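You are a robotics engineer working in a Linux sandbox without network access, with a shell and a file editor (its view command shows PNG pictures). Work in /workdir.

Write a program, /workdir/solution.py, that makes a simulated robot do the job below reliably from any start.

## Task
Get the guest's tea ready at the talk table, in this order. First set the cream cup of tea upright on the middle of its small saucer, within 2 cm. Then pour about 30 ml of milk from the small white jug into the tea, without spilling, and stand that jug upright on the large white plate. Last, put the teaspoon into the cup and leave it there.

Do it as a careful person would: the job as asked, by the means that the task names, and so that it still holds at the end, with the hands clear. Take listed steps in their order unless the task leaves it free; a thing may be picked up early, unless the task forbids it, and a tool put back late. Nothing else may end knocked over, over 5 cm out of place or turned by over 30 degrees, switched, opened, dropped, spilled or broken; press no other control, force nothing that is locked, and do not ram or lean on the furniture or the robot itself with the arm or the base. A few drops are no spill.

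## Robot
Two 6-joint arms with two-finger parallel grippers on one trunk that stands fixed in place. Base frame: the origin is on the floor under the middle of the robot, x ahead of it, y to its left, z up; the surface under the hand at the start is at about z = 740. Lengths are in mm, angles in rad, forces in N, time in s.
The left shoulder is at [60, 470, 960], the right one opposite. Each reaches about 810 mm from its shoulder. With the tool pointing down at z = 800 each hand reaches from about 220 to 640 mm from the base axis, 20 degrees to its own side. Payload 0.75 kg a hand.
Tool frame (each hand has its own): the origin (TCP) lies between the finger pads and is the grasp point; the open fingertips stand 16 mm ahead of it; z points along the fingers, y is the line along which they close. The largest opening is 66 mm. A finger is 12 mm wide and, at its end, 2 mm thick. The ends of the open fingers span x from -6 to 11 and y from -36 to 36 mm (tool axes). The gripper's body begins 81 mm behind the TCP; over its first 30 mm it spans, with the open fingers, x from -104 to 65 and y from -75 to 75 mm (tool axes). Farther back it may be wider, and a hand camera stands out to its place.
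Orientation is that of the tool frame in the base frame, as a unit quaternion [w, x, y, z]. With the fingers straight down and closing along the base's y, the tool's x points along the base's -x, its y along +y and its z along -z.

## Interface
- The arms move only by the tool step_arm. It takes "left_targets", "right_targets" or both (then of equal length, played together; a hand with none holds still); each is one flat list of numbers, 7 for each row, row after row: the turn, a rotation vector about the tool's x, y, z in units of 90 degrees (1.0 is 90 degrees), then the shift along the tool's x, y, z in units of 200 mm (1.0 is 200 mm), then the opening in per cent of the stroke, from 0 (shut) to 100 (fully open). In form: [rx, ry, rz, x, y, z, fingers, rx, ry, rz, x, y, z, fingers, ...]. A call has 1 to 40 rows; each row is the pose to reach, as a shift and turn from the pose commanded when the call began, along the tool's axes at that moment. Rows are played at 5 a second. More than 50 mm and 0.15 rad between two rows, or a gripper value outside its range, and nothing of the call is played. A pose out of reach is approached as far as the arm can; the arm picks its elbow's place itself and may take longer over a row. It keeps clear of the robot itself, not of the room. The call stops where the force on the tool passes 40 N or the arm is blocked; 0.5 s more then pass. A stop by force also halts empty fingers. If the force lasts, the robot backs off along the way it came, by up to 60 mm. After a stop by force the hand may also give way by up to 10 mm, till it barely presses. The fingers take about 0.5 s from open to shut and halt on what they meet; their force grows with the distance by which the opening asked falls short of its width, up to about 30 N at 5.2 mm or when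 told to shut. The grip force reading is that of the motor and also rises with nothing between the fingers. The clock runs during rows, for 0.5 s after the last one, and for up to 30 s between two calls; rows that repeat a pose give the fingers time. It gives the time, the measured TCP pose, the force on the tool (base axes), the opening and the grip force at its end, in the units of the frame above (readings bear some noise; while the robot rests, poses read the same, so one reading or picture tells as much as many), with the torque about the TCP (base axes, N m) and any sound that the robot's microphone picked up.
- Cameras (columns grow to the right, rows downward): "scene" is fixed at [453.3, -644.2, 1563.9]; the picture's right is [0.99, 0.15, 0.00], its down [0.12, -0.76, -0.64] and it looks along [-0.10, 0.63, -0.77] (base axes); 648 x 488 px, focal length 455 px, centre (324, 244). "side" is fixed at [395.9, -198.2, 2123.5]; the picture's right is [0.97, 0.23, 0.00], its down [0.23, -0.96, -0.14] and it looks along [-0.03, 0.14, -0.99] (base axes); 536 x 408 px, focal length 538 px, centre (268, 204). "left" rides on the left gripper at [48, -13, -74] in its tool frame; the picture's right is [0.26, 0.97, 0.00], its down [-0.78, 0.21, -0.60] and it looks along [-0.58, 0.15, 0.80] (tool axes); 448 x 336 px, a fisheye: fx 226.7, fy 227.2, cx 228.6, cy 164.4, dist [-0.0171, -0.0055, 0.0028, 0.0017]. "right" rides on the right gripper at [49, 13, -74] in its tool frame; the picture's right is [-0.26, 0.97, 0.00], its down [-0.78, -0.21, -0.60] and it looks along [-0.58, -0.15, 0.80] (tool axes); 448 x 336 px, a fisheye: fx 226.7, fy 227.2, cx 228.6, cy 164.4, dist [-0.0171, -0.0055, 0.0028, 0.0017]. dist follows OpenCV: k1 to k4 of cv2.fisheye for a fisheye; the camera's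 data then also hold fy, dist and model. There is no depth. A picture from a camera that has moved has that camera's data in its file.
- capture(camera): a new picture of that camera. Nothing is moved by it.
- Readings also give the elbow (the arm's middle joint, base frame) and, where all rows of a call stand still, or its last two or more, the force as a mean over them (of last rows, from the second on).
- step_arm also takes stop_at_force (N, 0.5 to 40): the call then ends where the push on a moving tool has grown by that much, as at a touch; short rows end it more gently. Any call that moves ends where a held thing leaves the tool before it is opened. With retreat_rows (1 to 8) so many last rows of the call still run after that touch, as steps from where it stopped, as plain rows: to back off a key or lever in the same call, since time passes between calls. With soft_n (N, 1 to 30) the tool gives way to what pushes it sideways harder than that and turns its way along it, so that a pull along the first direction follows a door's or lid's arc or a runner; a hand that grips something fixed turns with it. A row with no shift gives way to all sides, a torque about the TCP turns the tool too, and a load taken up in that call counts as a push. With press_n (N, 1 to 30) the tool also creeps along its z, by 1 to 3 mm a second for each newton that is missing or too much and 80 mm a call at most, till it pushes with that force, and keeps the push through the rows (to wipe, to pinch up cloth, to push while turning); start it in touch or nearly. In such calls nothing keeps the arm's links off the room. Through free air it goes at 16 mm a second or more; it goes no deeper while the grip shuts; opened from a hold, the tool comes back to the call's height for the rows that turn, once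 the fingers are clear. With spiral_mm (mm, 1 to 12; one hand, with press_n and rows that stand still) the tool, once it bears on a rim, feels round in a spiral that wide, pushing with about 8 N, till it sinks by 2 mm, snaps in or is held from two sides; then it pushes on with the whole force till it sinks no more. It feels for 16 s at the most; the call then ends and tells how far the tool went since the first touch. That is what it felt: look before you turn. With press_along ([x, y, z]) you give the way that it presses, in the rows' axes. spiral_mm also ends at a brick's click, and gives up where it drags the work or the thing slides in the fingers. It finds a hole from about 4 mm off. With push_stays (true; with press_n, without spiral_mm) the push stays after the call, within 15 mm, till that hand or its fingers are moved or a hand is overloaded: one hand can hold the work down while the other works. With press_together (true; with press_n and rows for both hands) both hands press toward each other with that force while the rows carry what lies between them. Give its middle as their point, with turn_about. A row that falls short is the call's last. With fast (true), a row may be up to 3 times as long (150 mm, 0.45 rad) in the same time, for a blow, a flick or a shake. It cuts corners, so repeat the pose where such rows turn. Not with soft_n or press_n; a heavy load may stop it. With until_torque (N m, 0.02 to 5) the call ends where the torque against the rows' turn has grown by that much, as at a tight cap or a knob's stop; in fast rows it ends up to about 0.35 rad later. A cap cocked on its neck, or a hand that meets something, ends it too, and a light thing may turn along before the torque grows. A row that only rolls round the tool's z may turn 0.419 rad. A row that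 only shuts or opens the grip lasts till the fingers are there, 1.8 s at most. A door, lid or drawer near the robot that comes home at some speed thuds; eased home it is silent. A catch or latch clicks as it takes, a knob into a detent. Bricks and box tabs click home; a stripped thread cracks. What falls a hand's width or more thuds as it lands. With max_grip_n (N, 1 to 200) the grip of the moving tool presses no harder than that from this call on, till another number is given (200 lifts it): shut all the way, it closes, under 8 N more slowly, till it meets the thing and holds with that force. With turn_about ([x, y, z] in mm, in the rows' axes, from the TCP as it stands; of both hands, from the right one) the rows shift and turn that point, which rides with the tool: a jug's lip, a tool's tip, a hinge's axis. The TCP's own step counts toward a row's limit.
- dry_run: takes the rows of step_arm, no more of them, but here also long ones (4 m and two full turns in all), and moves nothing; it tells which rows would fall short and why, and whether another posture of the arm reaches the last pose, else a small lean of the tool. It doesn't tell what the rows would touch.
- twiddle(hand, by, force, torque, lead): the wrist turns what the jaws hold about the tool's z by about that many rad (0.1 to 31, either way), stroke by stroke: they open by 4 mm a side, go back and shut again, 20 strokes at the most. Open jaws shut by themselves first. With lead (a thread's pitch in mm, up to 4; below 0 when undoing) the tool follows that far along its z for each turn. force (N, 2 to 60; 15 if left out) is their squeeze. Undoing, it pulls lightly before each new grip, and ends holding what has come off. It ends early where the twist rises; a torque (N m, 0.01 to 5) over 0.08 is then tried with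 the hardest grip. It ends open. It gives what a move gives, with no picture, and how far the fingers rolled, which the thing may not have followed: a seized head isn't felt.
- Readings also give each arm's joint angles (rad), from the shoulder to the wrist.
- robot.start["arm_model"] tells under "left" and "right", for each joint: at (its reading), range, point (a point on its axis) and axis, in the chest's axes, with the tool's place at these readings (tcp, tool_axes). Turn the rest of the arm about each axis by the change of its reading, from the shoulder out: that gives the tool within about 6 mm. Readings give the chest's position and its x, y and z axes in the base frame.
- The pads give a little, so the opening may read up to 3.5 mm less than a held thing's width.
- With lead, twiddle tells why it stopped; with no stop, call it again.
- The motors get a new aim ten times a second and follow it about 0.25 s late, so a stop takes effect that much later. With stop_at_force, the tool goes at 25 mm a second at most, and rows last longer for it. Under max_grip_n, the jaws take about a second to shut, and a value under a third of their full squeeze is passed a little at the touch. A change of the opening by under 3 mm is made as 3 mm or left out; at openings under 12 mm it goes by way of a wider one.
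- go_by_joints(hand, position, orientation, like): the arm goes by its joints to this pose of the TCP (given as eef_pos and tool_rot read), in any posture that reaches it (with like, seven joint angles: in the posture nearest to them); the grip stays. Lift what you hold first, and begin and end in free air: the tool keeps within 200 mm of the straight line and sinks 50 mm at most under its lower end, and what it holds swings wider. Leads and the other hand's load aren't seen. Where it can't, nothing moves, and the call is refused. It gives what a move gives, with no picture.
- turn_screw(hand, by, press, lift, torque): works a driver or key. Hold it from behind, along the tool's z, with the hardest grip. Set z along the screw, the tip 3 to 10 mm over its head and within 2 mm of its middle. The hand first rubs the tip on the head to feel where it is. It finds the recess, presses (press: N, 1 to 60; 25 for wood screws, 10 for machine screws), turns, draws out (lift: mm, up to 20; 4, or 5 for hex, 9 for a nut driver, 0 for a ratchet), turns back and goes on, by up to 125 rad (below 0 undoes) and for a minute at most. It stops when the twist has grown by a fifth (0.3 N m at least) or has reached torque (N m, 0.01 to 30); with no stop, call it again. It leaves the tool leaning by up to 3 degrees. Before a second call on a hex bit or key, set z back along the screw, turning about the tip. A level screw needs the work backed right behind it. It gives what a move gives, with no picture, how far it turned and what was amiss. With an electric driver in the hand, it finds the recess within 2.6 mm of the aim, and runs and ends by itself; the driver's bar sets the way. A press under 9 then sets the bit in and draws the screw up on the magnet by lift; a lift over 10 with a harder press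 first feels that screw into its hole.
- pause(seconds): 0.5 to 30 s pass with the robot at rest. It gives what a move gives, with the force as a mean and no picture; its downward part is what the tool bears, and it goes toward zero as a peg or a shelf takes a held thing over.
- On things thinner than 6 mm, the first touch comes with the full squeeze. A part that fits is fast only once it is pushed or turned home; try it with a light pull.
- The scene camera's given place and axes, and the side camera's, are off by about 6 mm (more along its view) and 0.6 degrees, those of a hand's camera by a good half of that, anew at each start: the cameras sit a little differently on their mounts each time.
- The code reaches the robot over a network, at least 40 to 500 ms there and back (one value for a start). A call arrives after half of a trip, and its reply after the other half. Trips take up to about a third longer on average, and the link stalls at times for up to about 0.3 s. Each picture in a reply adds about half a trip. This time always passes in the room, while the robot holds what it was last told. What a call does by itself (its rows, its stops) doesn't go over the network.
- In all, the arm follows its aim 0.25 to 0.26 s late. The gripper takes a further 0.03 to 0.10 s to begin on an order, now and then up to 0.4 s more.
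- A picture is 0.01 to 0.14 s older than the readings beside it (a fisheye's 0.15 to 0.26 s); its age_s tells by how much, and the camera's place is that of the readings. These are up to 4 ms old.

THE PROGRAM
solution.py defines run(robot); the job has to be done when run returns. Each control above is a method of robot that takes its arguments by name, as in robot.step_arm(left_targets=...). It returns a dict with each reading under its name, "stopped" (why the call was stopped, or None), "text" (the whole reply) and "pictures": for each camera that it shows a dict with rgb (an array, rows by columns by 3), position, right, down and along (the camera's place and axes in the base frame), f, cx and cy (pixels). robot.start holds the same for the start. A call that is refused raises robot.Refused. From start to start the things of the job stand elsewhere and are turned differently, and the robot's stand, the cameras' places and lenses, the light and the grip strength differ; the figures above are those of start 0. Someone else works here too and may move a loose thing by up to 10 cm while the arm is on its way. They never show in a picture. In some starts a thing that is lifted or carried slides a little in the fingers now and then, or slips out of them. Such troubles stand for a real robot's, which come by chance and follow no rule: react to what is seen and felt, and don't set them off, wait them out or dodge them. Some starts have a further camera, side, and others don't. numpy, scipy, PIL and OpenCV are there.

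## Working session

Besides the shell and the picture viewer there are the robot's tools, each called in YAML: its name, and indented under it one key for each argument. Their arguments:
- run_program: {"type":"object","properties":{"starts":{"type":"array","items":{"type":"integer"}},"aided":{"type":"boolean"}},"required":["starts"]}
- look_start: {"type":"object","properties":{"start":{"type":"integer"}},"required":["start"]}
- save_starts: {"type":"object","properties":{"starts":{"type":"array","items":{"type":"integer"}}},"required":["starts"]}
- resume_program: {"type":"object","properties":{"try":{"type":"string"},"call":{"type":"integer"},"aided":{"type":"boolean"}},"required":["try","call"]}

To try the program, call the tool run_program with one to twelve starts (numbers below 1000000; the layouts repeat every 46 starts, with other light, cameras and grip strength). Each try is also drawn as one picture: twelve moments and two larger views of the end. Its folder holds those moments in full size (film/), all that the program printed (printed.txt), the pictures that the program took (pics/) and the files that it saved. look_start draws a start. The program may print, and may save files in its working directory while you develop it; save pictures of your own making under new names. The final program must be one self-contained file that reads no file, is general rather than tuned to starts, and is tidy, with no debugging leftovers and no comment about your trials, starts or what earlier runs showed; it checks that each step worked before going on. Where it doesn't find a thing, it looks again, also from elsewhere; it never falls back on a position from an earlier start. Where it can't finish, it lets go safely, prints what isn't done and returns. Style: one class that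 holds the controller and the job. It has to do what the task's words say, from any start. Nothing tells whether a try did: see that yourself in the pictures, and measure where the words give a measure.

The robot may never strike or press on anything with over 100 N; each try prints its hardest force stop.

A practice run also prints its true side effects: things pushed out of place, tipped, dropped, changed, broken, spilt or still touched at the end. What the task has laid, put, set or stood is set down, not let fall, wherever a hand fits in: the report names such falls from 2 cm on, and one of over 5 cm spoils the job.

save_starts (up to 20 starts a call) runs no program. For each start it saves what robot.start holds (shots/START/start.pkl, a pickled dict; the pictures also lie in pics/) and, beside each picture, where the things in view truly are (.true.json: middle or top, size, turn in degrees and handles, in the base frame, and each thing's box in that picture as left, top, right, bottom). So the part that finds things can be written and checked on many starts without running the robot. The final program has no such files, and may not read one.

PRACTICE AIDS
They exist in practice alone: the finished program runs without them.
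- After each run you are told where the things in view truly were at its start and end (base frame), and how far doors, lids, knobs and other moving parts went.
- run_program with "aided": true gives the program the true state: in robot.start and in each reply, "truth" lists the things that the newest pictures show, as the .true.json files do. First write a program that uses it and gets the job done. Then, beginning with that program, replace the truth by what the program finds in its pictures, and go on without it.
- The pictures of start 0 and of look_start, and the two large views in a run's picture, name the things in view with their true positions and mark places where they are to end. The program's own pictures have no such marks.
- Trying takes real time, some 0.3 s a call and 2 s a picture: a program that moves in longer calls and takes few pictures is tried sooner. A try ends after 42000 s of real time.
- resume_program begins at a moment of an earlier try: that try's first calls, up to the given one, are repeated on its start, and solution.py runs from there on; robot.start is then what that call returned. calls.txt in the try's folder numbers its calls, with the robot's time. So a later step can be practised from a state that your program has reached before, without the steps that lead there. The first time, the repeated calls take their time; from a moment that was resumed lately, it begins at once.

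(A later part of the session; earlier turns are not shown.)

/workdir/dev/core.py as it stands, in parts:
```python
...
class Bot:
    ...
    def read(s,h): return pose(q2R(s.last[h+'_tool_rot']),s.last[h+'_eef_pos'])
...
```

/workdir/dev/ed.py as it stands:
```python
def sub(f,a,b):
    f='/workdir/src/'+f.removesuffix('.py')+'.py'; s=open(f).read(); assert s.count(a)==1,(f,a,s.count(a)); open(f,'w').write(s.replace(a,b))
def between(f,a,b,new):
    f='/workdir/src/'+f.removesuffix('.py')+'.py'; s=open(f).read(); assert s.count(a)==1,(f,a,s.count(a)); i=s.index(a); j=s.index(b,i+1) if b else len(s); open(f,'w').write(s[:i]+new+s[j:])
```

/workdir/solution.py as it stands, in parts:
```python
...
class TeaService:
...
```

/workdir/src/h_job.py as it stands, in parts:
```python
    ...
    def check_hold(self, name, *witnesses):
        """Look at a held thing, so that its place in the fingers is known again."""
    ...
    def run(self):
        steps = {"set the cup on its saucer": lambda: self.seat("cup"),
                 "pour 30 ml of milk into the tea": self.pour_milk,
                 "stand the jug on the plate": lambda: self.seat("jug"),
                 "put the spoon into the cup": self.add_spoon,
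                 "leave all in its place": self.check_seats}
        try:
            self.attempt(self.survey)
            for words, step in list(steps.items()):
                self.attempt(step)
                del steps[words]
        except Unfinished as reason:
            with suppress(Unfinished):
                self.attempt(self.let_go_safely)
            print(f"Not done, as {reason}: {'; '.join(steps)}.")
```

View /workdir/dev/v.png

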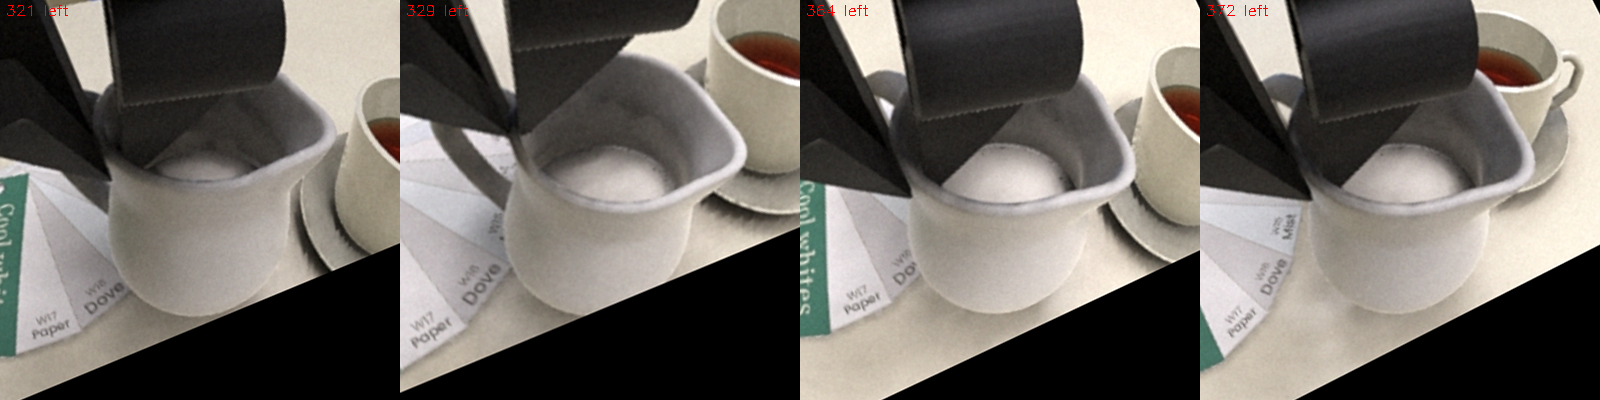

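```bash
cd /workdir; cat > dev/s3.py <<'E'
import re,glob,sys,collections
tot=collections.Counter(); cnt=collections.Counter()
for f in sorted(glob.glob('/workdir/runs/0[34]*/trace.txt')+glob.glob('/workdir/runs/02[167]*/trace.txt')):
    L=open(f).read().split('\n')
    try: T={int(l.split()[0]):float(l.split()[1]) for l in open(f.replace('trace','calls')) if l[0].isdigit()}
    except Exception: continue
    idx=[i for i,l in enumerate(L) if ' PICK ' in l]+[len(L)]; out=[]
    for a,b in zip(idx,idx[1:]):
        m=re.match(r'(\d+) PICK (\w+) (\w+) .*pitch(\d+)',L[a]); lean=90-int(m[4]); ws=[]; ev=[]
        for k in L[a+1:b]:
            if 'STOP' in k and 'left the tool' in k: ev.append(f"OUT@{T.get(int(k.split()[0]),0)-(ws[0][0] if ws else T.get(int(k.split()[0]),0)):.0f}"); break
            g=re.match(r'(\d+) \w+ check_hold.* t(\S+) w(\S+)$',k)
            if g:
                t=T.get(int(g[1]),0); w=float(g[3])
                if (ws and abs(w-ws[-1][1])>=0.6) or (not ws and w<3.3): ev.append(f"{ws[-1][1] if ws else ''}>{w}@{t-(ws[0][0] if ws else t):.0f}t{g[2]}")
                ws.append((t,w))
        if ws: tot[m[2],lean]+=ws[-1][0]-ws[0][0]; cnt[m[2],lean]+=1
        if ev: out.append(f"{m[2]}L{lean}:"+','.join(ev))
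    if out: print(f.split('/')[-2].replace('start',''),' '.join(out))
print({k:(cnt[k],round(v)) for k,v in sorted(tot.items()) if k[0]!='spoon'})
E
python3 dev/s3.py
```

```text
021_34 jugL30:5.4>4.8@77t34
021_7 cupL10:>3.1@0t4 cupL40:OUT@0 jugL40:6.0>5.2@256t6,5.2>4.3@273t7 spoonL0:OUT@5 spoonL0:OUT@0 spoonL0:OUT@0
026_11 jugL40:5.8>5.0@48t6
026_13 jugL35:7.0>5.3@37t18
026_14 jugL20:5.5>4.6@37t27 spoonL10:6.4>1.5@30t96
026_8 jugL30:6.4>5.3@27t7 jugL20:5.3>3.1@14t17,OUT@30 spoonL0:OUT@0
027_13 cupL40:>3.2@0t14,OUT@14 cupL40:OUT@0
027_2 cupL20:OUT@10 cupL20:>3.1@0t2 jugL40:5.7>4.2@82t30
027_6 jugL0:3.7>3.1@263t4
030_13 jugL35:5.8>4.4@37t9 jugL35:4.9>4.2@127t44
030_15 cupL40:5.0>3.1@30t7 cupL40:4.7>4.0@47t4,3.8>3.1@95t4 jugL40:5.8>4.9@99t7
030_7 cupL45:5.8>3.0@34t10 jugL30:5.2>4.6@32t5 jugL35:5.7>5.0@125t45
031_67 jugL35:5.4>2.6@15t9
031_68 jugL40:OUT@0 jugL35:5.6>4.3@15t7
032_69 jugL10:4.1>3.3@243t9
032_71 spoonL20:OUT@6
032_75 jugL10:OUT@0
033_72 jugL35:>2.8@0t7 jugL35:OUT@11 jugL35:5.9>5.0@15t5,4.7>4.0@64t33 jugL35:OUT@21
033_76 cupL40:4.0>3.4@27t3 spoonL0:OUT@7 spoonL10:6.1>1.5@45t100
033_77 jugL30:5.9>5.3@87t39
033_81 jugL30:5.5>2.9@13t5 jugL30:4.9>4.3@197t4 jugL30:5.2>4.3@42t37 jugL35:4.9>4.1@124t3 jugL30:5.2>4.3@117t8 jugL35:5.2>4.6@110t7
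034_72 jugL35:5.0>4.3@64t34 spoonL10:OUT@7
034_81 cupL40:5.2>4.1@38t1
034_93 cupL30:>2.9@0t6 jugL40:6.5>4.8@226t8 spoonL0:OUT@14
035_94 spoonL0:OUT@6
035_95 spoonL10:OUT@0 spoonL10:OUT@0 spoonL10:OUT@49
035_97 cupL10:>3.1@0t3 cupL40:4.4>3.1@13t8 jugL35:5.5>4.8@78t36
035_99 cupL20:4.2>3.4@54t4 jugL40:5.5>4.2@23t8 jugL40:5.5>4.6@141t52
037_101 spoonL14:OUT@21 spoonL0:>1.6@0t92
037_102 jugL40:6.2>5.5@13t5 spoonL0:OUT@6
037_107 jugL40:5.9>5.1@82t7 jugL40:>2.7@0t7 jugL40:6.2>5.5@124t53
038_111 cupL10:3.8>3.1@11t4 jugL20:4.1>3.1@64t4 jugL40:OUT@19
042_115 jugL20:4.6>3.4@22t5
042_116 jugL30:4.6>2.7@27t4 jugL35:5.1>4.0@109t39 jugL20:4.0>2.5@11t6 jugL10:OUT@26
{('cup', 10): (7, 377), ('cup', 20): (14, 612), ('cup', 30): (18, 807), ('cup', 40): (47, 2743), ('cup', 45): (6, 343), ('jug', 0): (3, 631), ('jug', 10): (15, 2510), ('jug', 20): (33, 4693), ('jug', 30): (33, 5316), ('jug', 35): (45, 7235), ('jug', 40): (24, 4174)}
```

```bash
cd /workdir; cat > dev/s4.py <<'E'
import re,glob,sys
for f in sorted(glob.glob('/workdir/runs/0[34]*/trace.txt')+glob.glob('/workdir/runs/02[167]*/trace.txt')):
    L=open(f).read().split('\n'); idx=[i for i,l in enumerate(L) if ' PICK ' in l]+[len(L)]
    for a,b in zip(idx,idx[1:]):
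        m=re.match(r'(\d+) PICK (\w+) (\w+) .*pitch(\d+)',L[a]); lean=90-int(m[4]); ws=[]
        if m[2]=='spoon': continue
        for k in L[a+1:b]:
            if 'STOP' in k and 'left the tool' in k: print(f.split('/')[-2].replace('start',''),m[2],lean,'OUT after',ws[-2:]); break
            g=re.match(r'(\d+) \w+ check_hold.*\[([^\]]*)\] y\S+ t\S+ \| d\[([^\]]*)\] y\S+ t(\S+) w(\S+)$',k)
            if g:
                z=round(float(g[2].split()[2])-float(g[3].split()[2])-(777 if m[2]=='cup' else 790)); w=float(g[5]); ws.append(f'z{z}t{g[4]}w{w}')
                if w<3.7 and (len(ws)==1 or last-w>0.35): print(f.split('/')[-2].replace('start',''),m[2],lean,*ws[-3:])
                last=w
E
python3 dev/s4.py
```

```text
021_7 cup 10 z32t4w3.1
021_7 cup 40 OUT after []
026_8 jug 20 z26t1w5.3 z3t17w3.1
026_8 jug 20 OUT after ['z26t1w5.3', 'z3t17w3.1']
027_13 cup 40 z4t14w3.2
027_13 cup 40 OUT after ['z4t14w3.2']
027_13 cup 40 OUT after []
027_2 cup 20 OUT after ['z7t11w4.6']
027_2 cup 20 z28t2w3.1
027_6 jug 0 z29t0w3.7 z40t1w3.7 z24t4w3.1
030_15 cup 40 z22t1w5.0 z7t7w3.1
030_15 cup 40 z31t4w4.0 z31t4w3.8 z24t4w3.1
030_2 cup 20 z21t2w3.4
030_5 cup 20 z20t4w3.4
030_7 cup 45 z18t4w5.8 z9t10w3.0
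031_63 cup 20 z21t1w3.3
031_65 cup 10 z19t3w3.4
031_67 jug 35 z20t5w5.4 z5t9w2.6
031_68 jug 40 OUT after []
032_69 jug 10 z78t55w4.1 z78t55w4.1 z22t9w3.3
032_75 jug 10 OUT after []
032_75 jug 10 z32t4w4.1 z34t4w4.1 z14t2w3.6
033_72 jug 35 z5t7w2.8
033_72 jug 35 OUT after ['z16t1w6.2']
033_72 jug 35 OUT after ['z23t2w5.0', 'z39t2w5.0']
033_76 cup 40 z19t2w4.0 z29t1w4.0 z28t3w3.4
033_76 jug 10 z74t53w3.9 z72t54w3.9 z30t3w3.4
033_81 jug 30 z18t4w5.5 z3t5w2.9
034_93 cup 30 z1t6w2.9
034_93 cup 30 z21t2w4.0 z26t4w3.6
035_97 cup 10 z19t3w3.1
035_97 cup 40 z23t1w4.4 z15t8w3.1
035_98 jug 0 z18t5w3.6
035_99 cup 20 z17t5w4.2 z17t5w4.2 z16t4w3.4
037_103 cup 20 z21t1w3.6
037_107 jug 40 z4t7w2.7
038_109 jug 20 z77t59w4.1 z30t1w4.1 z24t1w3.6
038_111 cup 10 z18t4w3.8 z15t4w3.1
038_111 cup 10 z17t1w3.5
038_111 jug 20 z20t3w4.1 z20t3w4.1 z1t4w3.1
038_111 jug 40 OUT after ['z19t1w6.4', 'z31t1w6.4']
042_115 cup 30 z28t1w4.2 z13t0w4.0 z5t1w3.6
042_115 jug 0 z14t5w4.0 z3t7w3.6
042_115 jug 20 z20t2w4.6 z15t2w4.6 z3t5w3.4
042_116 jug 30 z15t6w4.6 z1t4w2.7
042_116 jug 20 z22t2w4.0 z4t6w2.5
042_116 jug 10 OUT after ['z18t2w4.3', 'z28t1w4.3']
```

```bash
cd /workdir; grep -H HITCH runs/03[0-8]*/trace.txt runs/042*/trace.txt | sed 's/runs.//; s/.trace.txt//; s/stopped in row.*hand)://; s/; the comm.*//; s/start//' | cut -c1-90 | grep -v "level cannot"; ls -d runs/03[0-578]_* runs/042* | wc -l; for r in 031 032 033 034 035 037 038 042; do for d in runs/${r}_*; do echo -n "$(grep -c 'PICK cup' $d/trace.txt)$(grep -c 'PICK jug' $d/trace.txt)$(grep -c 'PICK spoon' $d/trace.txt) "; done; done
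```

```text
030_11:106 HITCH the right arm stopped:  the force on the tool passed its limit at 40 N (t
030_13:470 HITCH the spoon is not where it was seen
030_7:387 HITCH the left arm has no free way
030_7:387 HITCH the left arm has no free way
031_68:355 HITCH the right arm stopped:  the held thing left the tool
032_71:287 HITCH the right arm stopped:  the held thing left the tool
032_75:118 HITCH the right arm stopped:  the held thing left the tool
033_72:210 HITCH the left arm stopped:  the held thing left the tool
033_72:491 HITCH the right arm stopped:  the held thing left the tool
033_76:254 HITCH the right arm stopped:  the held thing left the tool
033_79:229 HITCH the spoon is not where it was seen
034_72:398 HITCH the left arm stopped:  the held thing left the tool
034_93:292 HITCH the right arm stopped:  the held thing left the tool
035_94:282 HITCH the spoon is not where it was seen
035_94:311 HITCH the right arm stopped:  the held thing left the tool
035_95:219 HITCH the spoon is not where it was seen
035_95:238 HITCH the left arm stopped:  the held thing left the tool
035_95:262 HITCH the left arm stopped:  the held thing left the tool
035_95:315 HITCH the left arm stopped:  the held thing left the tool
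035_99:310 HITCH the jug slid in the fingers
037_101:358 HITCH the right arm stopped:  the held thing left the tool
037_102:396 HITCH the spoon is not where it was seen
037_102:425 HITCH the right arm stopped:  the held thing left the tool
038_111:541 HITCH the right arm stopped:  the held thing left the tool
042_113:240 HITCH the spoon is not where it was seen
042_116:271 HITCH the jug slid in the fingers
042_116:378 HITCH the left arm stopped:  the held thing left the tool
54
211 111 131 121 141 221 111 131 112 131 111 121 160 112 221 111 112 181 131 111 132 111 212 221 221 122 114 311 111 231 132 133 121 131 110 141 111 111 211 111 251 111 112 131 131 150 111 131 
```

```bash
cd /workdir; export OMP_NUM_THREADS=1; cat > /tmp/e.py <<'E'
import sys; sys.path.insert(0,'/workdir/dev')
from ed import *
sub('h_job','''            print(f"Not done, as {reason}: {'; '.join(steps)}.")
''','''            print(f"Not done, as {reason}: {'; '.join(steps)}.")
        else:
            print(f"The tea is ready, with about {self.poured:.0f} ml of milk.")


def run(robot):
    TeaService(robot).run()
''')
E
python3 /tmp/e.py; cat src/*.py > solution.py; python3 -m py_compile solution.py; python3 -m pyflakes solution.py 2>&1 | head; wc solution.py; awk 'length>100' solution.py | wc -l; grep -n 'open(\|pickle\|truth\|print(' solution.py; python3 - <<'E'
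import ast,re
s=open('/workdir/solution.py').read(); t=ast.parse(s)
names=[n.name for n in ast.walk(t) if isinstance(n,(ast.FunctionDef,ast.ClassDef))]+[x.id for n in t.body if isinstance(n,ast.Assign) for x in ast.walk(n.targets[0]) if isinstance(x,ast.Name)]+[a.asname or a.name for n in t.body if isinstance(n,(ast.Import,ast.ImportFrom)) for a in n.names]
print('unused',[n for n in set(names) if len(re.findall(r'\b'+n+r'\b',s))<2])
E
cat src/b_vision.py; sed -n 1,5p src/c_shapes.py >/dev/null
```

```text
python3.13: No module named pyflakes
 1884 10599 90970 solution.py
0
1878:            print(f"Not done, as {reason}: {'; '.join(steps)}.")
1880:            print(f"The tea is ready, with about {self.poured:.0f} ml of milk.")
unused ['__init__']

# ---------------------------------------------------------------- pictures

def stated_pose(picture):
    u, _, v = np.linalg.svd(np.c_[picture["right"], picture["down"], picture["along"]])
    return pose(u @ v, picture["position"])


def project(picture, camera, points):
    c = (points - camera[:3, 3]) @ camera[:3, :3]
    if "dist" in picture:
        r = np.hypot(c[..., 0], c[..., 1]) + 1e-9
        angle = np.minimum(np.arctan2(r, c[..., 2]), 1.5)
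        scale = angle * np.polyval([*picture["dist"][::-1], 1], angle ** 2) / r
    else:
        scale = 1 / np.maximum(c[..., 2], 1.0)
    return np.stack([picture["cx"] + picture["f"] * scale * c[..., 0],
                     picture["cy"] + picture.get("fy", picture["f"]) * scale * c[..., 1]], -1)


def sample(image, uv):
    uv = uv.astype(np.float32)
    return cv2.remap(image, uv[..., 0], uv[..., 1], cv2.INTER_LINEAR,
                     borderMode=cv2.BORDER_REPLICATE)


def blur(image, sigma):
    return cv2.GaussianBlur(image, (0, 0), sigma)


def gradient(image):
    return np.dstack([cv2.Sobel(image, cv2.CV_32F, 1, 0), cv2.Sobel(image, cv2.CV_32F, 0, 1)]) / 8


def make_view(name, picture):
    """A picture with its edge maps: 16 directions of falling brightness, 8 of any change."""
    rgb = picture["rgb"].astype(np.float32)
    grey = rgb.mean(2)
    tint = rgb[..., 2] - rgb[..., :2].mean(2)
    lit = (grey > 110) & (grey < 250)
    channels, floors = [], []
    for plane, sigma in ((grey, 0.7), (tint, 1.0)):
        fine = gradient(blur(plane, sigma))
        size = norm(fine)
        floor = max(2.2 * np.median(size[lit]), 1.5) if lit.any() else 2.0
        sharp = np.maximum(size - 0.8 * norm(gradient(blur(plane, 2.5))), 0)
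        sharp *= (size / (cv2.dilate(size, np.ones((3, 3))) + 1e-3)) ** 2
        strength = sharp ** 2 / (sharp ** 2 + floor ** 2)
        falls = [-(fine @ level(k * np.pi / 8)[:2].astype(np.float32)) / (size + 1e-3)
                 for k in range(16)]
        channels.append(np.array([strength * np.maximum(f, 0) ** 6 for f in falls]))
        floors.append(floor)
    either = np.maximum(*channels)
    either = np.maximum(either[:8], either[8:])
    maps = np.concatenate([np.maximum(channels[0], 0.3 * np.concatenate([either] * 2)), either])
    planes = np.dstack([blur(grey, 0.6) / floors[0], blur(tint, 0.9) / floors[1]])
    return Record(name=name, picture=picture, rgb=rgb, grey=grey, planes=planes, maps=maps,
                  spread={}, blind=np.zeros(grey.shape, bool), match={})


def edge_maps(view, reach):
    """The edge maps widened by reach pixels, less the clutter around."""
    if reach not in view.spread:
        disc = cv2.getStructuringElement(cv2.MORPH_ELLIPSE, (2 * reach + 1,) * 2)
        maps = [blur(cv2.dilate(m * ~view.blind, disc), 0.6 + 0.6 * reach) for m in view.maps]
        width = 4 * reach + 13
        maps = np.array([m - 0.8 * cv2.blur(m, (width, width)) for m in maps])
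        maps[:, view.blind] = 0
        maps[:, [0, -1]] = maps[:, :, [0, -1]] = 0
        view.spread[reach] = (120 * maps).round().astype(np.int8)
    return view.spread[reach]


def edge_support(view, reach, uv, normal, polarity):
    """How well each point lies on an edge of its direction; uv may stack many guesses."""
    maps = edge_maps(view, reach)
    turn = np.round(np.arctan2(normal[..., 1], normal[..., 0]) * 8 / np.pi).astype(int)
    channel = np.where(polarity == 0, 16 + turn % 8, (turn + 8 * (polarity > 0)) % 16)
    u = np.clip(uv[..., 0] + 0.5, 0, maps.shape[2] - 1).astype(np.int16)
    v = np.clip(uv[..., 1] + 0.5, 0, maps.shape[1] - 1).astype(np.int16)
    return maps[channel, v, u] / np.float32(120)


def in_sight(view, uv):
    rows, columns = view.blind.shape
    u = np.clip(uv[..., 0] + 0.5, 0, columns - 1).astype(int)
    v = np.clip(uv[..., 1] + 0.5, 0, rows - 1).astype(int)
    return (u > 2) & (u < columns - 3) & (v > 2) & (v < rows - 3) & ~view.blind[v, u]


def nearest_edges(view, uv, normal, polarity, reach):
    """Offset along each normal to the most likely edge, and how clear that edge is."""
    steps = np.arange(-reach - 1.5, reach + 1.51, 0.5)
    line = uv[:, None] + steps[:, None] * normal[:, None]
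    along = (normal[:, ::-1] * [1, -1])[:, None]
    profile = sum(sample(view.planes, line + k * along) for k in (-1.5, 0, 1.5)) / 3
    slope = profile[:, 2:] - profile[:, :-2]
    size = np.hypot(slope[..., 0], 0.7 * slope[..., 1])
    before, here, after = size[:, :-2], size[:, 1:-1], size[:, 2:]
    offset = steps[2:-2] - 0.25 * (after - before) / np.minimum(after + before - 2 * here, -1e-6)
    clear = here ** 2 / (here ** 2 + 1.2) * ((here >= after) & (here > before))
    clear *= np.where(slope[:, 1:-1, 0] * polarity[:, None] < 0, 0.25, 1.0)
    best = np.argmax(clear * np.minimum(here, 8) ** 0.3 * np.exp(-1.4 * (offset / reach) ** 2), 1)
    rows = np.arange(len(uv))
    return np.clip(offset[rows, best], -reach, reach), clear[rows, best]


# ---------------------------------------------------------------- outlines
# An outline is a table of short tube pieces: centre, tangent, radius, slope of the radius,
# the side that is seen, and whether the picture turns darker (-1) or lighter (1) beyond it.

def band(centres, radius=0.0, sides=(1, -1), polarity=(0, 0), slope=0.0):
    centres = np.asarray(centres, float)
    tangents = unit(np.gradient(centres, axis=0))
    ones = np.ones(len(centres))
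    tube = np.c_[centres, tangents, radius * ones, slope * ones]
    return np.vstack([np.c_[tube, side * ones, dark * ones] for side, dark in zip(sides, polarity)])


def circle(radius, z, count=200):
    a = np.linspace(0, 2 * np.pi, count, endpoint=False)
    return np.c_[radius * np.cos(a), radius * np.sin(a), z + 0 * a]


def turned_wall(heights, radii, low, high):
    profile = PchipInterpolator(heights, radii)
    z = np.linspace(low, high, 240)
    return band(np.c_[0 * z, 0 * z, z], profile(z), slope=profile(z, 1))


def loop(xs, zs, count=90):
    xz = CubicSpline(range(len(xs)), np.c_[xs, zs])(np.linspace(0, len(xs) - 1, count))
    return np.insert(xz, 1, 0, axis=1)


def silhouette(pieces, eye):
    """Where the sight lines from eye graze the pieces: points, normals, and which exist."""
    centre, tangent = pieces[:, :3], pieces[:, 3:6]
    radius, slope, side = pieces[:, 6:7], pieces[:, 7:8], pieces[:, 8:9]
    height = ((eye - centre) * tangent).sum(1, keepdims=True)
    across = eye - centre - height * tangent
    cosine = (radius + slope * height) / (norm(across)[:, None] + 1e-9)
    exists = np.abs(cosine[:, 0]) < 0.995
    cosine = np.clip(cosine, -1, 1)
    out = cosine * unit(across) + side * np.sqrt(1 - cosine ** 2) * np.cross(tangent, unit(across))
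    return centre + radius * out, unit(out - slope * tangent), exists


def behind(shape, points, eye, slack):
    """Which points the shape's round body hides from eye, all in the shape's frame."""
    ray, half = unit(eye - points), shape.heights[-1] / 2
    size = np.hypot(half, max(shape.radii))
    first = np.clip(((half * UP - points) * ray).sum(1) - size, 2, norm(eye - points))
    p = points[:, None] + (first[:, None] + np.arange(0, 2 * size, 4))[..., None] * ray[:, None]
    wall = np.interp(p[..., 2], shape.heights, shape.radii, left=-99, right=-99)
    return (np.hypot(p[..., 0], p[..., 1]) < wall + slack).any(1)


def outline(shape, place, picture, camera, spacing=3.0):
    """The shape's visible outline at place, thinned to about spacing pixels."""
    eye = apply(inverse(place), camera[:3, 3])
    points, normals, exists = silhouette(shape.pieces, eye)
    uv = project(picture, camera, apply(place, points))
    run = np.cumsum(np.minimum(norm(np.diff(uv, axis=0)), spacing)) // spacing
    index = 1 + np.flatnonzero((np.diff(run, prepend=0) > 0) & exists[1:])
    if shape.shows:
        index = index[shape.shows(shape, points[index], normals[index], shape.pieces[index], eye)]
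    world = apply(place, points[index])
    beyond = world + 0.2 * normals[index] @ place[:3, :3].T
    normal = unit(project(picture, camera, beyond) - uv[index])
    return Record(points=world, uv=uv[index], normal=normal, polarity=shape.pieces[index, 9])


def part_of(line, keep):
    return Record(**{key: value[keep] for key, value in vars(line).items()})


def pixel_slopes(picture, camera, line):
    """How each outline point's pixel moves with the point: n x 2 x 3."""
    return np.stack([project(picture, camera, line.points + 0.01 * axis) - line.uv
                     for axis in np.eye(3)], -1) / 0.01
```

```bash
cd /workdir; cp solution.py old/final_043.py; cp -r src old/src_043
```

```text
(no output)
```

run_program:
  starts: [36,37,38,39,40]

```text
start 36: the program ran to its end; ended at 595 s after 285 calls; force stops 0; side effects: none; picture: runs/043_start36/film.png
truly, at the start (base frame, mm): tea cup middle [482.0, 152.0, 777.0], turned -90.0 degrees; saucer middle [490.0, -16.0, 751.0], turned 66.0 degrees; milk jug middle [630.0, -320.0, 790.0], turned -38.0 degrees; side plate middle [388.0, -278.0, 750.0], turned 77.0 degrees; teaspoon middle [330.0, -70.0, 747.0], turned 87.0 degrees; mixed whites fan deck cover middle [407.0, 365.0, 747.0], turned to 0.0 degrees (shut 0.0, open 360.0); salt colour leaf middle [407.0, 365.0, 747.0], turned to 0.0 degrees (shut 0.0, open 360.0); snow colour leaf middle [407.0, 365.0, 746.0], turned to 0.0 degrees (shut 0.0, open 360.0); chalk colour leaf middle [407.0, 365.0, 744.0], turned to 0.0 degrees (shut 0.0, open 360.0); almond colour leaf middle [407.0, 365.0, 743.0], turned to 0.0 degrees (shut 0.0, open 360.0); oat milk colour leaf middle [407.0, 365.0, 742.0], turned to 0.0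 degrees (shut 0.0, open 360.0); mixed whites fan deck middle [407.0, 365.0, 745.0], turned -180.0 degrees; paper colour leaf middle [524.0, 301.0, 743.0], turned to 0.0 degrees (shut 0.0, open 360.0); dove colour leaf middle [536.0, 288.0, 742.0], turned to 0.0 degrees (shut 0.0, open 360.0); cool whites fan deck cover middle [517.0, 318.0, 743.0], turned to 0.0 degrees (shut 0.0, open 360.0); mist colour leaf middle [550.0, 278.0, 742.0], turned to 0.0 degrees (shut 0.0, open 360.0)
truly, at the end (base frame, mm): tea cup middle [497.0, -24.0, 782.0], turned -58.0 degrees; saucer middle [490.0, -16.0, 751.0], turned 66.0 degrees; milk jug middle [406.0, -268.0, 796.0], turned 31.0 degrees; side plate middle [388.0, -278.0, 750.0], turned 77.0 degrees; teaspoon middle [517.0, -12.0, 805.0], turned -180.0 degrees; flyer middle [373.0, -613.0, 760.0], its own corners [[322.0, -507.0, 760.0], [319.0, -717.0, 760.0], [424.0, -719.0, 760.0], [427.0, -509.0, 760.0]], 100% lying open; flyer middle [385.0, -616.0, 760.0], its own corners [[330.0, -512.0, 760.0], [335.0, -722.0, 760.0], [440.0, -720.0, 760.0], [435.0, -510.0, 760.0]], 100% lying open; banded flyer bundle middle [367.0, -612.0, 750.0], turned -89.0 degrees; linen colour leaf middle [379.0, 493.0, 742.0], turned to -0.0 degrees (shut 0.0, open 360.0); oat milk colour leaf middle [372.0, 476.0, 741.0], turned to -0.0 degrees (shut 0.0, open 360.0); butter colour leaf middle [392.0, 508.0, 742.0], turned to -0.0 degrees (shut 0.0, open 360.0); ivory colour leaf middle [370.0, 457.0, 741.0], turned to -0.0 degrees (shut 0.0, open 360.0); almond colour leaf middle [411.0, 519.0, 742.0], turned to -0.0 degrees (shut 0.0, open 360.0); shell colour leaf middle [433.0, 523.0, 742.0], turned to -0.0 degrees (shut 0.0,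 open 360.0); paint pot lid middle [561.0, -731.0, 969.0], turned -96.0 degrees; pearl colour leaf middle [456.0, 518.0, 743.0], turned to 0.0 degrees (shut 0.0, open 360.0)
truly, parts that move: mixed whites fan deck cover turns from 0 (shut) to 360 (open) degrees: 0 at the start, 0 to 0 on the way, 0 at the end; salt colour leaf turns from 0 (shut) to 360 (open) degrees: 0 at the start, 0 to 0 on the way, 0 at the end; snow colour leaf turns from 0 (shut) to 360 (open) degrees: 0 at the start, 0 to 0 on the way, -0 at the end; chalk colour leaf turns from 0 (shut) to 360 (open) degrees: 0 at the start, 0 to 0 on the way, 0 at the end; almond colour leaf turns from 0 (shut) to 360 (open) degrees: 0 at the start, 0 to 0 on the way, -0 at the end; oat milk colour leaf turns from 0 (shut) to 360 (open) degrees: 0 at the start, 0 to 0 on the way, -0 at the end; paper colour leaf turns from 0 (shut) to 360 (open) degrees: 0 at the start, 0 to 0 on the way, 0 at the end; dove colour leaf turns from 0 (shut) to 360 (open) degrees: 0 at the start, 0 to 0 on the way, 0 at the end
The tea is ready, with about 30 ml of milk.

start 37: the program ran to its end; ended at 583 s after 303 calls; force stops 0; side effects: none; picture: runs/043_start37/film.png
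truly, at the start (base frame, mm): tea cup middle [510.0, 204.0, 777.0], turned -90.0 degrees; saucer middle [433.0, -47.0, 751.0], turned 66.0 degrees; milk jug middle [525.0, -301.0, 790.0], turned -102.0 degrees; side plate middle [338.0, -317.0, 750.0], turned -77.0 degrees; teaspoon middle [291.0, -35.0, 747.0], turned -88.0 degrees; mixed whites fan deck cover middle [357.0, 415.0, 747.0], turned to 0.0 degrees (shut 0.0, open 360.0); salt colour leaf middle [357.0, 415.0, 747.0], turned to 0.0 degrees (shut 0.0, open 360.0); snow colour leaf middle [357.0, 415.0, 746.0], turned to 0.0 degrees (shut 0.0, open 360.0); chalk colour leaf middle [357.0, 415.0, 744.0], turned to 0.0 degrees (shut 0.0, open 360.0); almond colour leaf middle [357.0, 415.0, 743.0], turned to 0.0 degrees (shut 0.0, open 360.0); oat milk colour leaf middle [357.0, 415.0, 742.0], turned to 0.0 degrees (shut 0.0, open 360.0); dove colour leaf middle [486.0, 338.0, 742.0], turned to 0.0 degrees (shut 0.0, open 360.0); paper colour leaf middle [474.0, 351.0, 743.0], turned to 0.0 degrees (shut 0.0, open 360.0); mixed whites fan deck middle [357.0, 415.0, 745.0], turned -180.0 degrees; mist colour leaf middle [500.0, 328.0, 742.0], turned to 0.0 degrees (shut 0.0, open 360.0); cool whites fan deck cover middle [467.0, 368.0, 743.0], turned to 0.0 degrees (shut 0.0, open 360.0)
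truly, at the end (base frame, mm): tea cup middle [439.0, -58.0, 782.0], turned -77.0 degrees; saucer middle [433.0, -47.0, 751.0], turned 66.0 degrees; milk jug middle [354.0, -307.0, 796.0], turned 31.0 degrees; side plate middle [338.0, -317.0, 750.0], turned -77.0 degrees; teaspoon middle [436.0, -13.0, 808.0], turned -89.0 degrees; flyer middle [323.0, -563.0, 760.0], its own corners [[272.0, -457.0, 760.0], [269.0, -667.0, 760.0], [374.0, -669.0, 760.0], [377.0, -459.0, 760.0]], 100% lying open; flyer middle [335.0, -566.0, 760.0], its own corners [[280.0, -462.0, 760.0], [285.0, -672.0, 760.0], [390.0, -670.0, 760.0], [385.0, -460.0, 760.0]], 100% lying open; banded flyer bundle middle [317.0, -562.0, 750.0], turned -89.0 degrees; paint pot lid middle [511.0, -681.0, 969.0], turned -96.0 degrees; paint pot lid middle [463.0, -757.0, 969.0], turned -110.0 degrees; paint pot middle [511.0, -681.0, 937.0], turned -96.0 degrees; ivory colour leaf middle [320.0, 507.0, 741.0], turned to -0.0 degrees (shut 0.0, open 360.0); paint pot middle [463.0, -757.0, 937.0], turned -110.0 degrees; paint pot lid middle [486.0, -722.0, 889.0], turned -109.0 degrees; paint pot lid middle [529.0, -651.0, 889.0], turned -92.0 degrees; paint pot lid middle [440.0, -793.0, 889.0], turned -98.0 degrees
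truly, parts that move: mixed whites fan deck cover turns from 0 (shut) to 360 (open) degrees: 0 at the start, 0 to 0 on the way, 0 at the end; salt colour leaf turns from 0 (shut) to 360 (open) degrees: 0 at the start, 0 to 0 on the way, 0 at the end; snow colour leaf turns from 0 (shut) to 360 (open) degrees: 0 at the start, 0 to 0 on the way, 0 at the end; chalk colour leaf turns from 0 (shut) to 360 (open) degrees: 0 at the start, 0 to 0 on the way, 0 at the end; almond colour leaf turns from 0 (shut) to 360 (open) degrees: 0 at the start, 0 to 0 on the way, -0 at the end; oat milk colour leaf turns from 0 (shut) to 360 (open) degrees: 0 at the start, 0 to 0 on the way, -0 at the end; dove colour leaf turns from 0 (shut) to 360 (open) degrees: 0 at the start, 0 to 0 on the way, 0 at the end; paper colour leaf turns from 0 (shut) to 360 (open) degrees: 0 at the start, 0 to 0 on the way, 0 at the end
The tea is ready, with about 32 ml of milk.

start 38: the program ran to its end; ended at 504 s after 270 calls; force stops 0; side effects: none; picture: runs/043_start38/film.png
truly, at the start (base frame, mm): tea cup middle [438.0, 189.0, 777.0], turned -90.0 degrees; saucer middle [428.0, 12.0, 751.0], turned 18.0 degrees; milk jug middle [532.0, -155.0, 790.0], turned 103.0 degrees; side plate middle [341.0, -288.0, 750.0], turned -101.0 degrees; teaspoon middle [296.0, -38.0, 747.0], turned 74.0 degrees; mixed whites fan deck cover middle [357.0, 415.0, 747.0], turned to 0.0 degrees (shut 0.0, open 360.0); salt colour leaf middle [357.0, 415.0, 747.0], turned to 0.0 degrees (shut 0.0, open 360.0); snow colour leaf middle [357.0, 415.0, 746.0], turned to 0.0 degrees (shut 0.0, open 360.0); paper colour leaf middle [474.0, 351.0, 743.0], turned to 0.0 degrees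 (shut 0.0, open 360.0); chalk colour leaf middle [357.0, 415.0, 744.0], turned to 0.0 degrees (shut 0.0, open 360.0); dove colour leaf middle [486.0, 338.0, 742.0], turned to 0.0 degrees (shut 0.0, open 360.0); almond colour leaf middle [357.0, 415.0, 743.0], turned to 0.0 degrees (shut 0.0, open 360.0); oat milk colour leaf middle [357.0, 415.0, 742.0], turned to 0.0 degrees (shut 0.0, open 360.0); cool whites fan deck cover middle [467.0, 368.0, 743.0], turned to 0.0 degrees (shut 0.0, open 360.0); mixed whites fan deck middle [357.0, 415.0, 745.0], turned -180.0 degrees; mist colour leaf middle [500.0, 328.0, 742.0], turned to 0.0 degrees (shut 0.0, open 360.0)
truly, at the end (base frame, mm): tea cup middle [429.0, -1.0, 782.0], turned -90.0 degrees; saucer middle [428.0, 12.0, 751.0], turned 18.0 degrees; milk jug middle [355.0, -274.0, 796.0], turned 46.0 degrees; side plate middle [341.0, -288.0, 750.0], turned -101.0 degrees; teaspoon middle [431.0, -15.0, 806.0], turned 91.0 degrees; flyer middle [323.0, -563.0, 760.0], its own corners [[272.0, -457.0, 760.0], [269.0, -667.0, 760.0], [374.0, -669.0, 760.0], [377.0, -459.0, 760.0]], 100% lying open; flyer middle [335.0, -566.0, 760.0], its own corners [[280.0, -462.0, 760.0], [285.0, -672.0, 760.0], [390.0, -670.0, 760.0], [385.0, -460.0, 760.0]], 100% lying open; paint pot lid middle [511.0, -681.0, 969.0], turned -96.0 degrees; banded flyer bundle middle [317.0, -562.0, 750.0], turned -89.0 degrees; paint pot lid middle [463.0, -757.0, 969.0], turned -110.0 degrees; paint pot middle [511.0, -681.0, 937.0], turned -96.0 degrees; linen colour leaf middle [329.0, 543.0, 742.0], turned to -0.0 degrees (shut 0.0, open 360.0); paint pot middle [463.0, -757.0, 937.0], turned -110.0 degrees; oat milk colour leaf middle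 [322.0, 526.0, 741.0], turned to -0.0 degrees (shut 0.0, open 360.0); butter colour leaf middle [342.0, 558.0, 742.0], turned to -0.0 degrees (shut 0.0, open 360.0); ivory colour leaf middle [320.0, 507.0, 741.0], turned to -0.0 degrees (shut 0.0, open 360.0)
truly, parts that move: mixed whites fan deck cover turns from 0 (shut) to 360 (open) degrees: 0 at the start, 0 to 0 on the way, 0 at the end; salt colour leaf turns from 0 (shut) to 360 (open) degrees: 0 at the start, 0 to 0 on the way, 0 at the end; snow colour leaf turns from 0 (shut) to 360 (open) degrees: 0 at the start, 0 to 0 on the way, 0 at the end; paper colour leaf turns from 0 (shut) to 360 (open) degrees: 0 at the start, 0 to 0 on the way, 0 at the end; chalk colour leaf turns from 0 (shut) to 360 (open) degrees: 0 at the start, 0 to 0 on the way, 0 at the end; dove colour leaf turns from 0 (shut) to 360 (open) degrees: 0 at the start, 0 to 0 on the way, 0 at the end; almond colour leaf turns from 0 (shut) to 360 (open) degrees: 0 at the start, 0 to 0 on the way, -0 at the end; oat milk colour leaf turns from 0 (shut) to 360 (open) degrees: 0 at the start, 0 to 0 on the way, -0 at the end
The tea is ready, with about 28 ml of milk.

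start 39: the program ran to its end; ended at 927 s after 392 calls; force stops 0; side effects: none; picture: runs/043_start39/film.png
truly, at the start (base frame, mm): tea cup middle [466.0, 133.0, 777.0], turned -90.0 degrees; saucer middle [457.0, -66.0, 751.0], turned -80.0 degrees; milk jug middle [532.0, -348.0, 790.0], turned 117.0 degrees; side plate middle [353.0, -256.0, 750.0], turned 179.0 degrees; teaspoon middle [326.0, 29.0, 747.0], turned 92.0 degrees; mixed whites fan deck cover middle [357.0, 365.0, 747.0], turned to 0.0 degrees (shut 0.0, open 360.0); salt colour leaf middle [357.0, 365.0, 747.0], turned to 0.0 degrees (shut 0.0, open 360.0); snow colour leaf middle [357.0, 365.0, 746.0], turned to 0.0 degrees (shut 0.0, open 360.0); frost colour leaf middle [357.0, 366.0, 746.0], turned to 0.0 degrees (shut 0.0, open 360.0); chalk colour leaf middle [357.0, 365.0, 744.0], turned to 0.0 degrees (shut 0.0, open 360.0); almond colour leaf middle [357.0, 365.0, 743.0], turned to 0.0 degrees (shut 0.0, open 360.0); oat milk colour leaf middle [357.0, 365.0, 742.0], turned to 0.0 degrees (shut 0.0, open 360.0); mixed whites fan deck middle [357.0, 365.0, 745.0], turned -180.0 degrees; dove colour leaf middle [486.0, 288.0, 742.0], turned to 0.0 degrees (shut 0.0, open 360.0); paper colour leaf middle [474.0, 301.0, 743.0], turned to 0.0 degrees (shut 0.0, open 360.0); mist colour leaf middle [500.0, 278.0, 742.0], turned to 0.0 degrees (shut 0.0, open 360.0)
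truly, at the end (base frame, mm): tea cup middle [465.0, -76.0, 782.0], turned -53.0 degrees; saucer middle [457.0, -68.0, 751.0], turned -81.0 degrees; milk jug middle [371.0, -256.0, 796.0], turned 0.0 degrees; side plate middle [353.0, -256.0, 750.0], turned 179.0 degrees; teaspoon middle [487.0, -74.0, 808.0], turned 165.0 degrees; flyer middle [323.0, -613.0, 760.0], its own corners [[272.0, -507.0, 760.0], [269.0, -717.0, 760.0], [374.0, -719.0, 760.0], [377.0, -509.0, 760.0]], 100% lying open; flyer middle [335.0, -616.0, 760.0], its own corners [[280.0, -512.0, 760.0], [285.0, -722.0, 760.0], [390.0, -720.0, 760.0], [385.0, -510.0, 760.0]], 100% lying open; banded flyer bundle middle [317.0, -612.0, 750.0], turned -89.0 degrees; butter colour leaf middle [342.0, 508.0, 742.0], turned to -0.0 degrees (shut 0.0, open 360.0); linen colour leaf middle [329.0, 493.0, 742.0], turned to -0.0 degrees (shut 0.0, open 360.0); oat milk colour leaf middle [322.0, 476.0, 741.0], turned to -0.0 degrees (shut 0.0, open 360.0); almond colour leaf middle [361.0, 519.0, 742.0], turned to -0.0 degrees (shut 0.0, open 360.0); paint pot lid middle [511.0, -731.0, 969.0], turned -96.0 degrees; ivory colour leaf middle [320.0, 457.0, 741.0], turned to -0.0 degrees (shut 0.0, open 360.0); shell colour leaf middle [383.0, 523.0, 742.0], turned to -0.0 degrees (shut 0.0, open 360.0); paint pot middle [511.0, -731.0, 937.0], turned -96.0 degrees
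truly, parts that move: mixed whites fan deck cover turns from 0 (shut) to 360 (open) degrees: 0 at the start, 0 to 0 on the way, 0 at the end; salt colour leaf turns from 0 (shut) to 360 (open) degrees: 0 at the start, 0 to 0 on the way, 0 at the end; snow colour leaf turns from 0 (shut) to 360 (open) degrees: 0 at the start, 0 to 0 on the way, -0 at the end; frost colour leaf turns from 0 (shut) to 360 (open) degrees: 0 at the start, 0 to 0 on the way, 0 at the end; chalk colour leaf turns from 0 (shut) to 360 (open) degrees: 0 at the start, 0 to 0 on the way, 0 at the end; almond colour leaf turns from 0 (shut) to 360 (open) degrees: 0 at the start, 0 to 0 on the way, -0 at the end; oat milk colour leaf turns from 0 (shut) to 360 (open) degrees: 0 at the start, 0 to 0 on the way, -0 at the end; dove colour leaf turns from 0 (shut) to 360 (open) degrees: 0 at the start, 0 to 0 on the way, 0 at the end
The tea is ready, with about 29 ml of milk.

start 40: the program ran to its end; ended at 770 s after 394 calls; force stops 0; side effects: none; picture: runs/043_start40/film.png
truly, at the start (base frame, mm): tea cup middle [365.0, 147.0, 777.0], turned -90.0 degrees; saucer middle [566.0, 33.0, 751.0], turned 75.0 degrees; milk jug middle [559.0, -295.0, 790.0], turned -93.0 degrees; side plate middle [393.0, -287.0, 750.0], turned 172.0 degrees; teaspoon middle [303.0, -8.0, 747.0], turned -112.0 degrees; tall glass middle [696.0, -136.0, 815.0], turned -90.0 degrees; mixed whites fan deck cover middle [357.0, 415.0, 747.0], turned to 0.0 degrees (shut 0.0, open 360.0); dove colour leaf middle [486.0, 338.0, 742.0], turned to 0.0 degrees (shut 0.0, open 360.0); paper colour leaf middle [474.0, 351.0, 743.0], turned to 0.0 degrees (shut 0.0, open 360.0); mist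 colour leaf middle [500.0, 328.0, 742.0], turned to 0.0 degrees (shut 0.0, open 360.0); cool whites fan deck cover middle [467.0, 368.0, 743.0], turned to 0.0 degrees (shut 0.0, open 360.0); cool whites fan deck middle [467.0, 368.0, 743.0], turned -165.0 degrees; salt colour leaf middle [516.0, 323.0, 742.0], turned to 0.0 degrees (shut 0.0, open 360.0)
truly, at the end (base frame, mm): tea cup middle [578.0, 32.0, 782.0], turned -15.0 degrees; saucer middle [566.0, 33.0, 751.0], turned 75.0 degrees; milk jug middle [376.0, -283.0, 796.0], turned 166.0 degrees; side plate middle [393.0, -287.0, 750.0], turned 172.0 degrees; teaspoon middle [593.0, 34.0, 806.0], turned 179.0 degrees; flyer middle [323.0, -563.0, 760.0], its own corners [[272.0, -457.0, 760.0], [269.0, -667.0, 760.0], [374.0, -669.0, 760.0], [377.0, -459.0, 760.0]], 100% lying open; flyer middle [335.0, -566.0, 760.0], its own corners [[280.0, -462.0, 760.0], [285.0, -672.0, 760.0], [390.0, -670.0, 760.0], [385.0, -460.0, 760.0]], 100% lying open; banded flyer bundle middle [317.0, -562.0, 750.0], turned -89.0 degrees; paint pot lid middle [511.0, -681.0, 969.0], turned -96.0 degrees; paint pot lid middle [463.0, -757.0, 969.0], turned -110.0 degrees; linen colour leaf middle [329.0, 543.0, 742.0], turned to -0.0 degrees (shut 0.0, open 360.0); oat milk colour leaf middle [322.0, 526.0, 741.0], turned to -0.0 degrees (shut 0.0, open 360.0); paint pot middle [511.0, -681.0, 937.0], turned -96.0 degrees; butter colour leaf middle [342.0, 558.0, 742.0], turned to -0.0 degrees (shut 0.0, open 360.0); ivory colour leaf middle [320.0, 507.0, 741.0], turned to -0.0 degrees (shut 0.0, open 360.0); paint pot middle [463.0, -757.0, 937.0], turned -110.0 degrees
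truly, parts that move: mixed whites fan deck cover turns from 0 (shut) to 360 (open) degrees: 0 at the start, 0 to 0 on the way, 0 at the end; dove colour leaf turns from 0 (shut) to 360 (open) degrees: 0 at the start, 0 to 0 on the way, 0 at the end; paper colour leaf turns from 0 (shut) to 360 (open) degrees: 0 at the start, 0 to 0 on the way, 0 at the end; mist colour leaf turns from 0 (shut) to 360 (open) degrees: 0 at the start, 0 to 0 on the way, 0 at the end; cool whites fan deck cover turns from 0 (shut) to 360 (open) degrees: 0 at the start, 0 to 0 on the way, 0 at the end; salt colour leaf turns from 0 (shut) to 360 (open) degrees: 0 at the start, 0 to 0 on the way, 0 at the end; linen colour leaf turns from 0 (shut) to 360 (open) degrees: -0 at the start, -0 to -0 on the way, -0 at the end; oat milk colour leaf turns from 0 (shut) to 360 (open) degrees: -0 at the start, -0 to -0 on the way, -0 at the end
The tea is ready, with about 28 ml of milk.
```

```bash
cd /workdir; cmp solution.py old/final_043.py && echo same; ls runs | tail -8; ls runs/043_start36; ls runs/043_start36/film
```

```text
same
042_start116
042_start117
042_start118
043_start36
043_start37
043_start38
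043_start39
043_start40
calls.txt
film
film.png
pics
printed.txt
solution.py
00_0s.png
01_50s.png
02_78s.png
03_113s.png
04_160s.png
05_182s.png
06_253s.png
07_315s.png
08_409s.png
09_513s.png
10_561s.png
11_595s.png
```

```bash
cd /workdir; for d in runs/043_*; do echo == $d; cat $d/printed.txt; grep -n -i -E "left the tool|stopped|refus" $d/calls.txt | head; wc -l $d/calls.txt; done; head -5 runs/043_start36/calls.txt
```

```text
== runs/043_start36
The tea is ready, with about 30 ml of milk.
285 runs/043_start36/calls.txt
== runs/043_start37
The tea is ready, with about 32 ml of milk.
303 runs/043_start37/calls.txt
== runs/043_start38
The tea is ready, with about 28 ml of milk.
270 runs/043_start38/calls.txt
== runs/043_start39
The tea is ready, with about 29 ml of milk.
392 runs/043_start39/calls.txt
== runs/043_start40
The tea is ready, with about 28 ml of milk.
394 runs/043_start40/calls.txt
1 23.2 s step_arm
2 29.1 s step_arm
3 30.4 s pause
4 30.7 s capture
5 37.6 s step_arm
```

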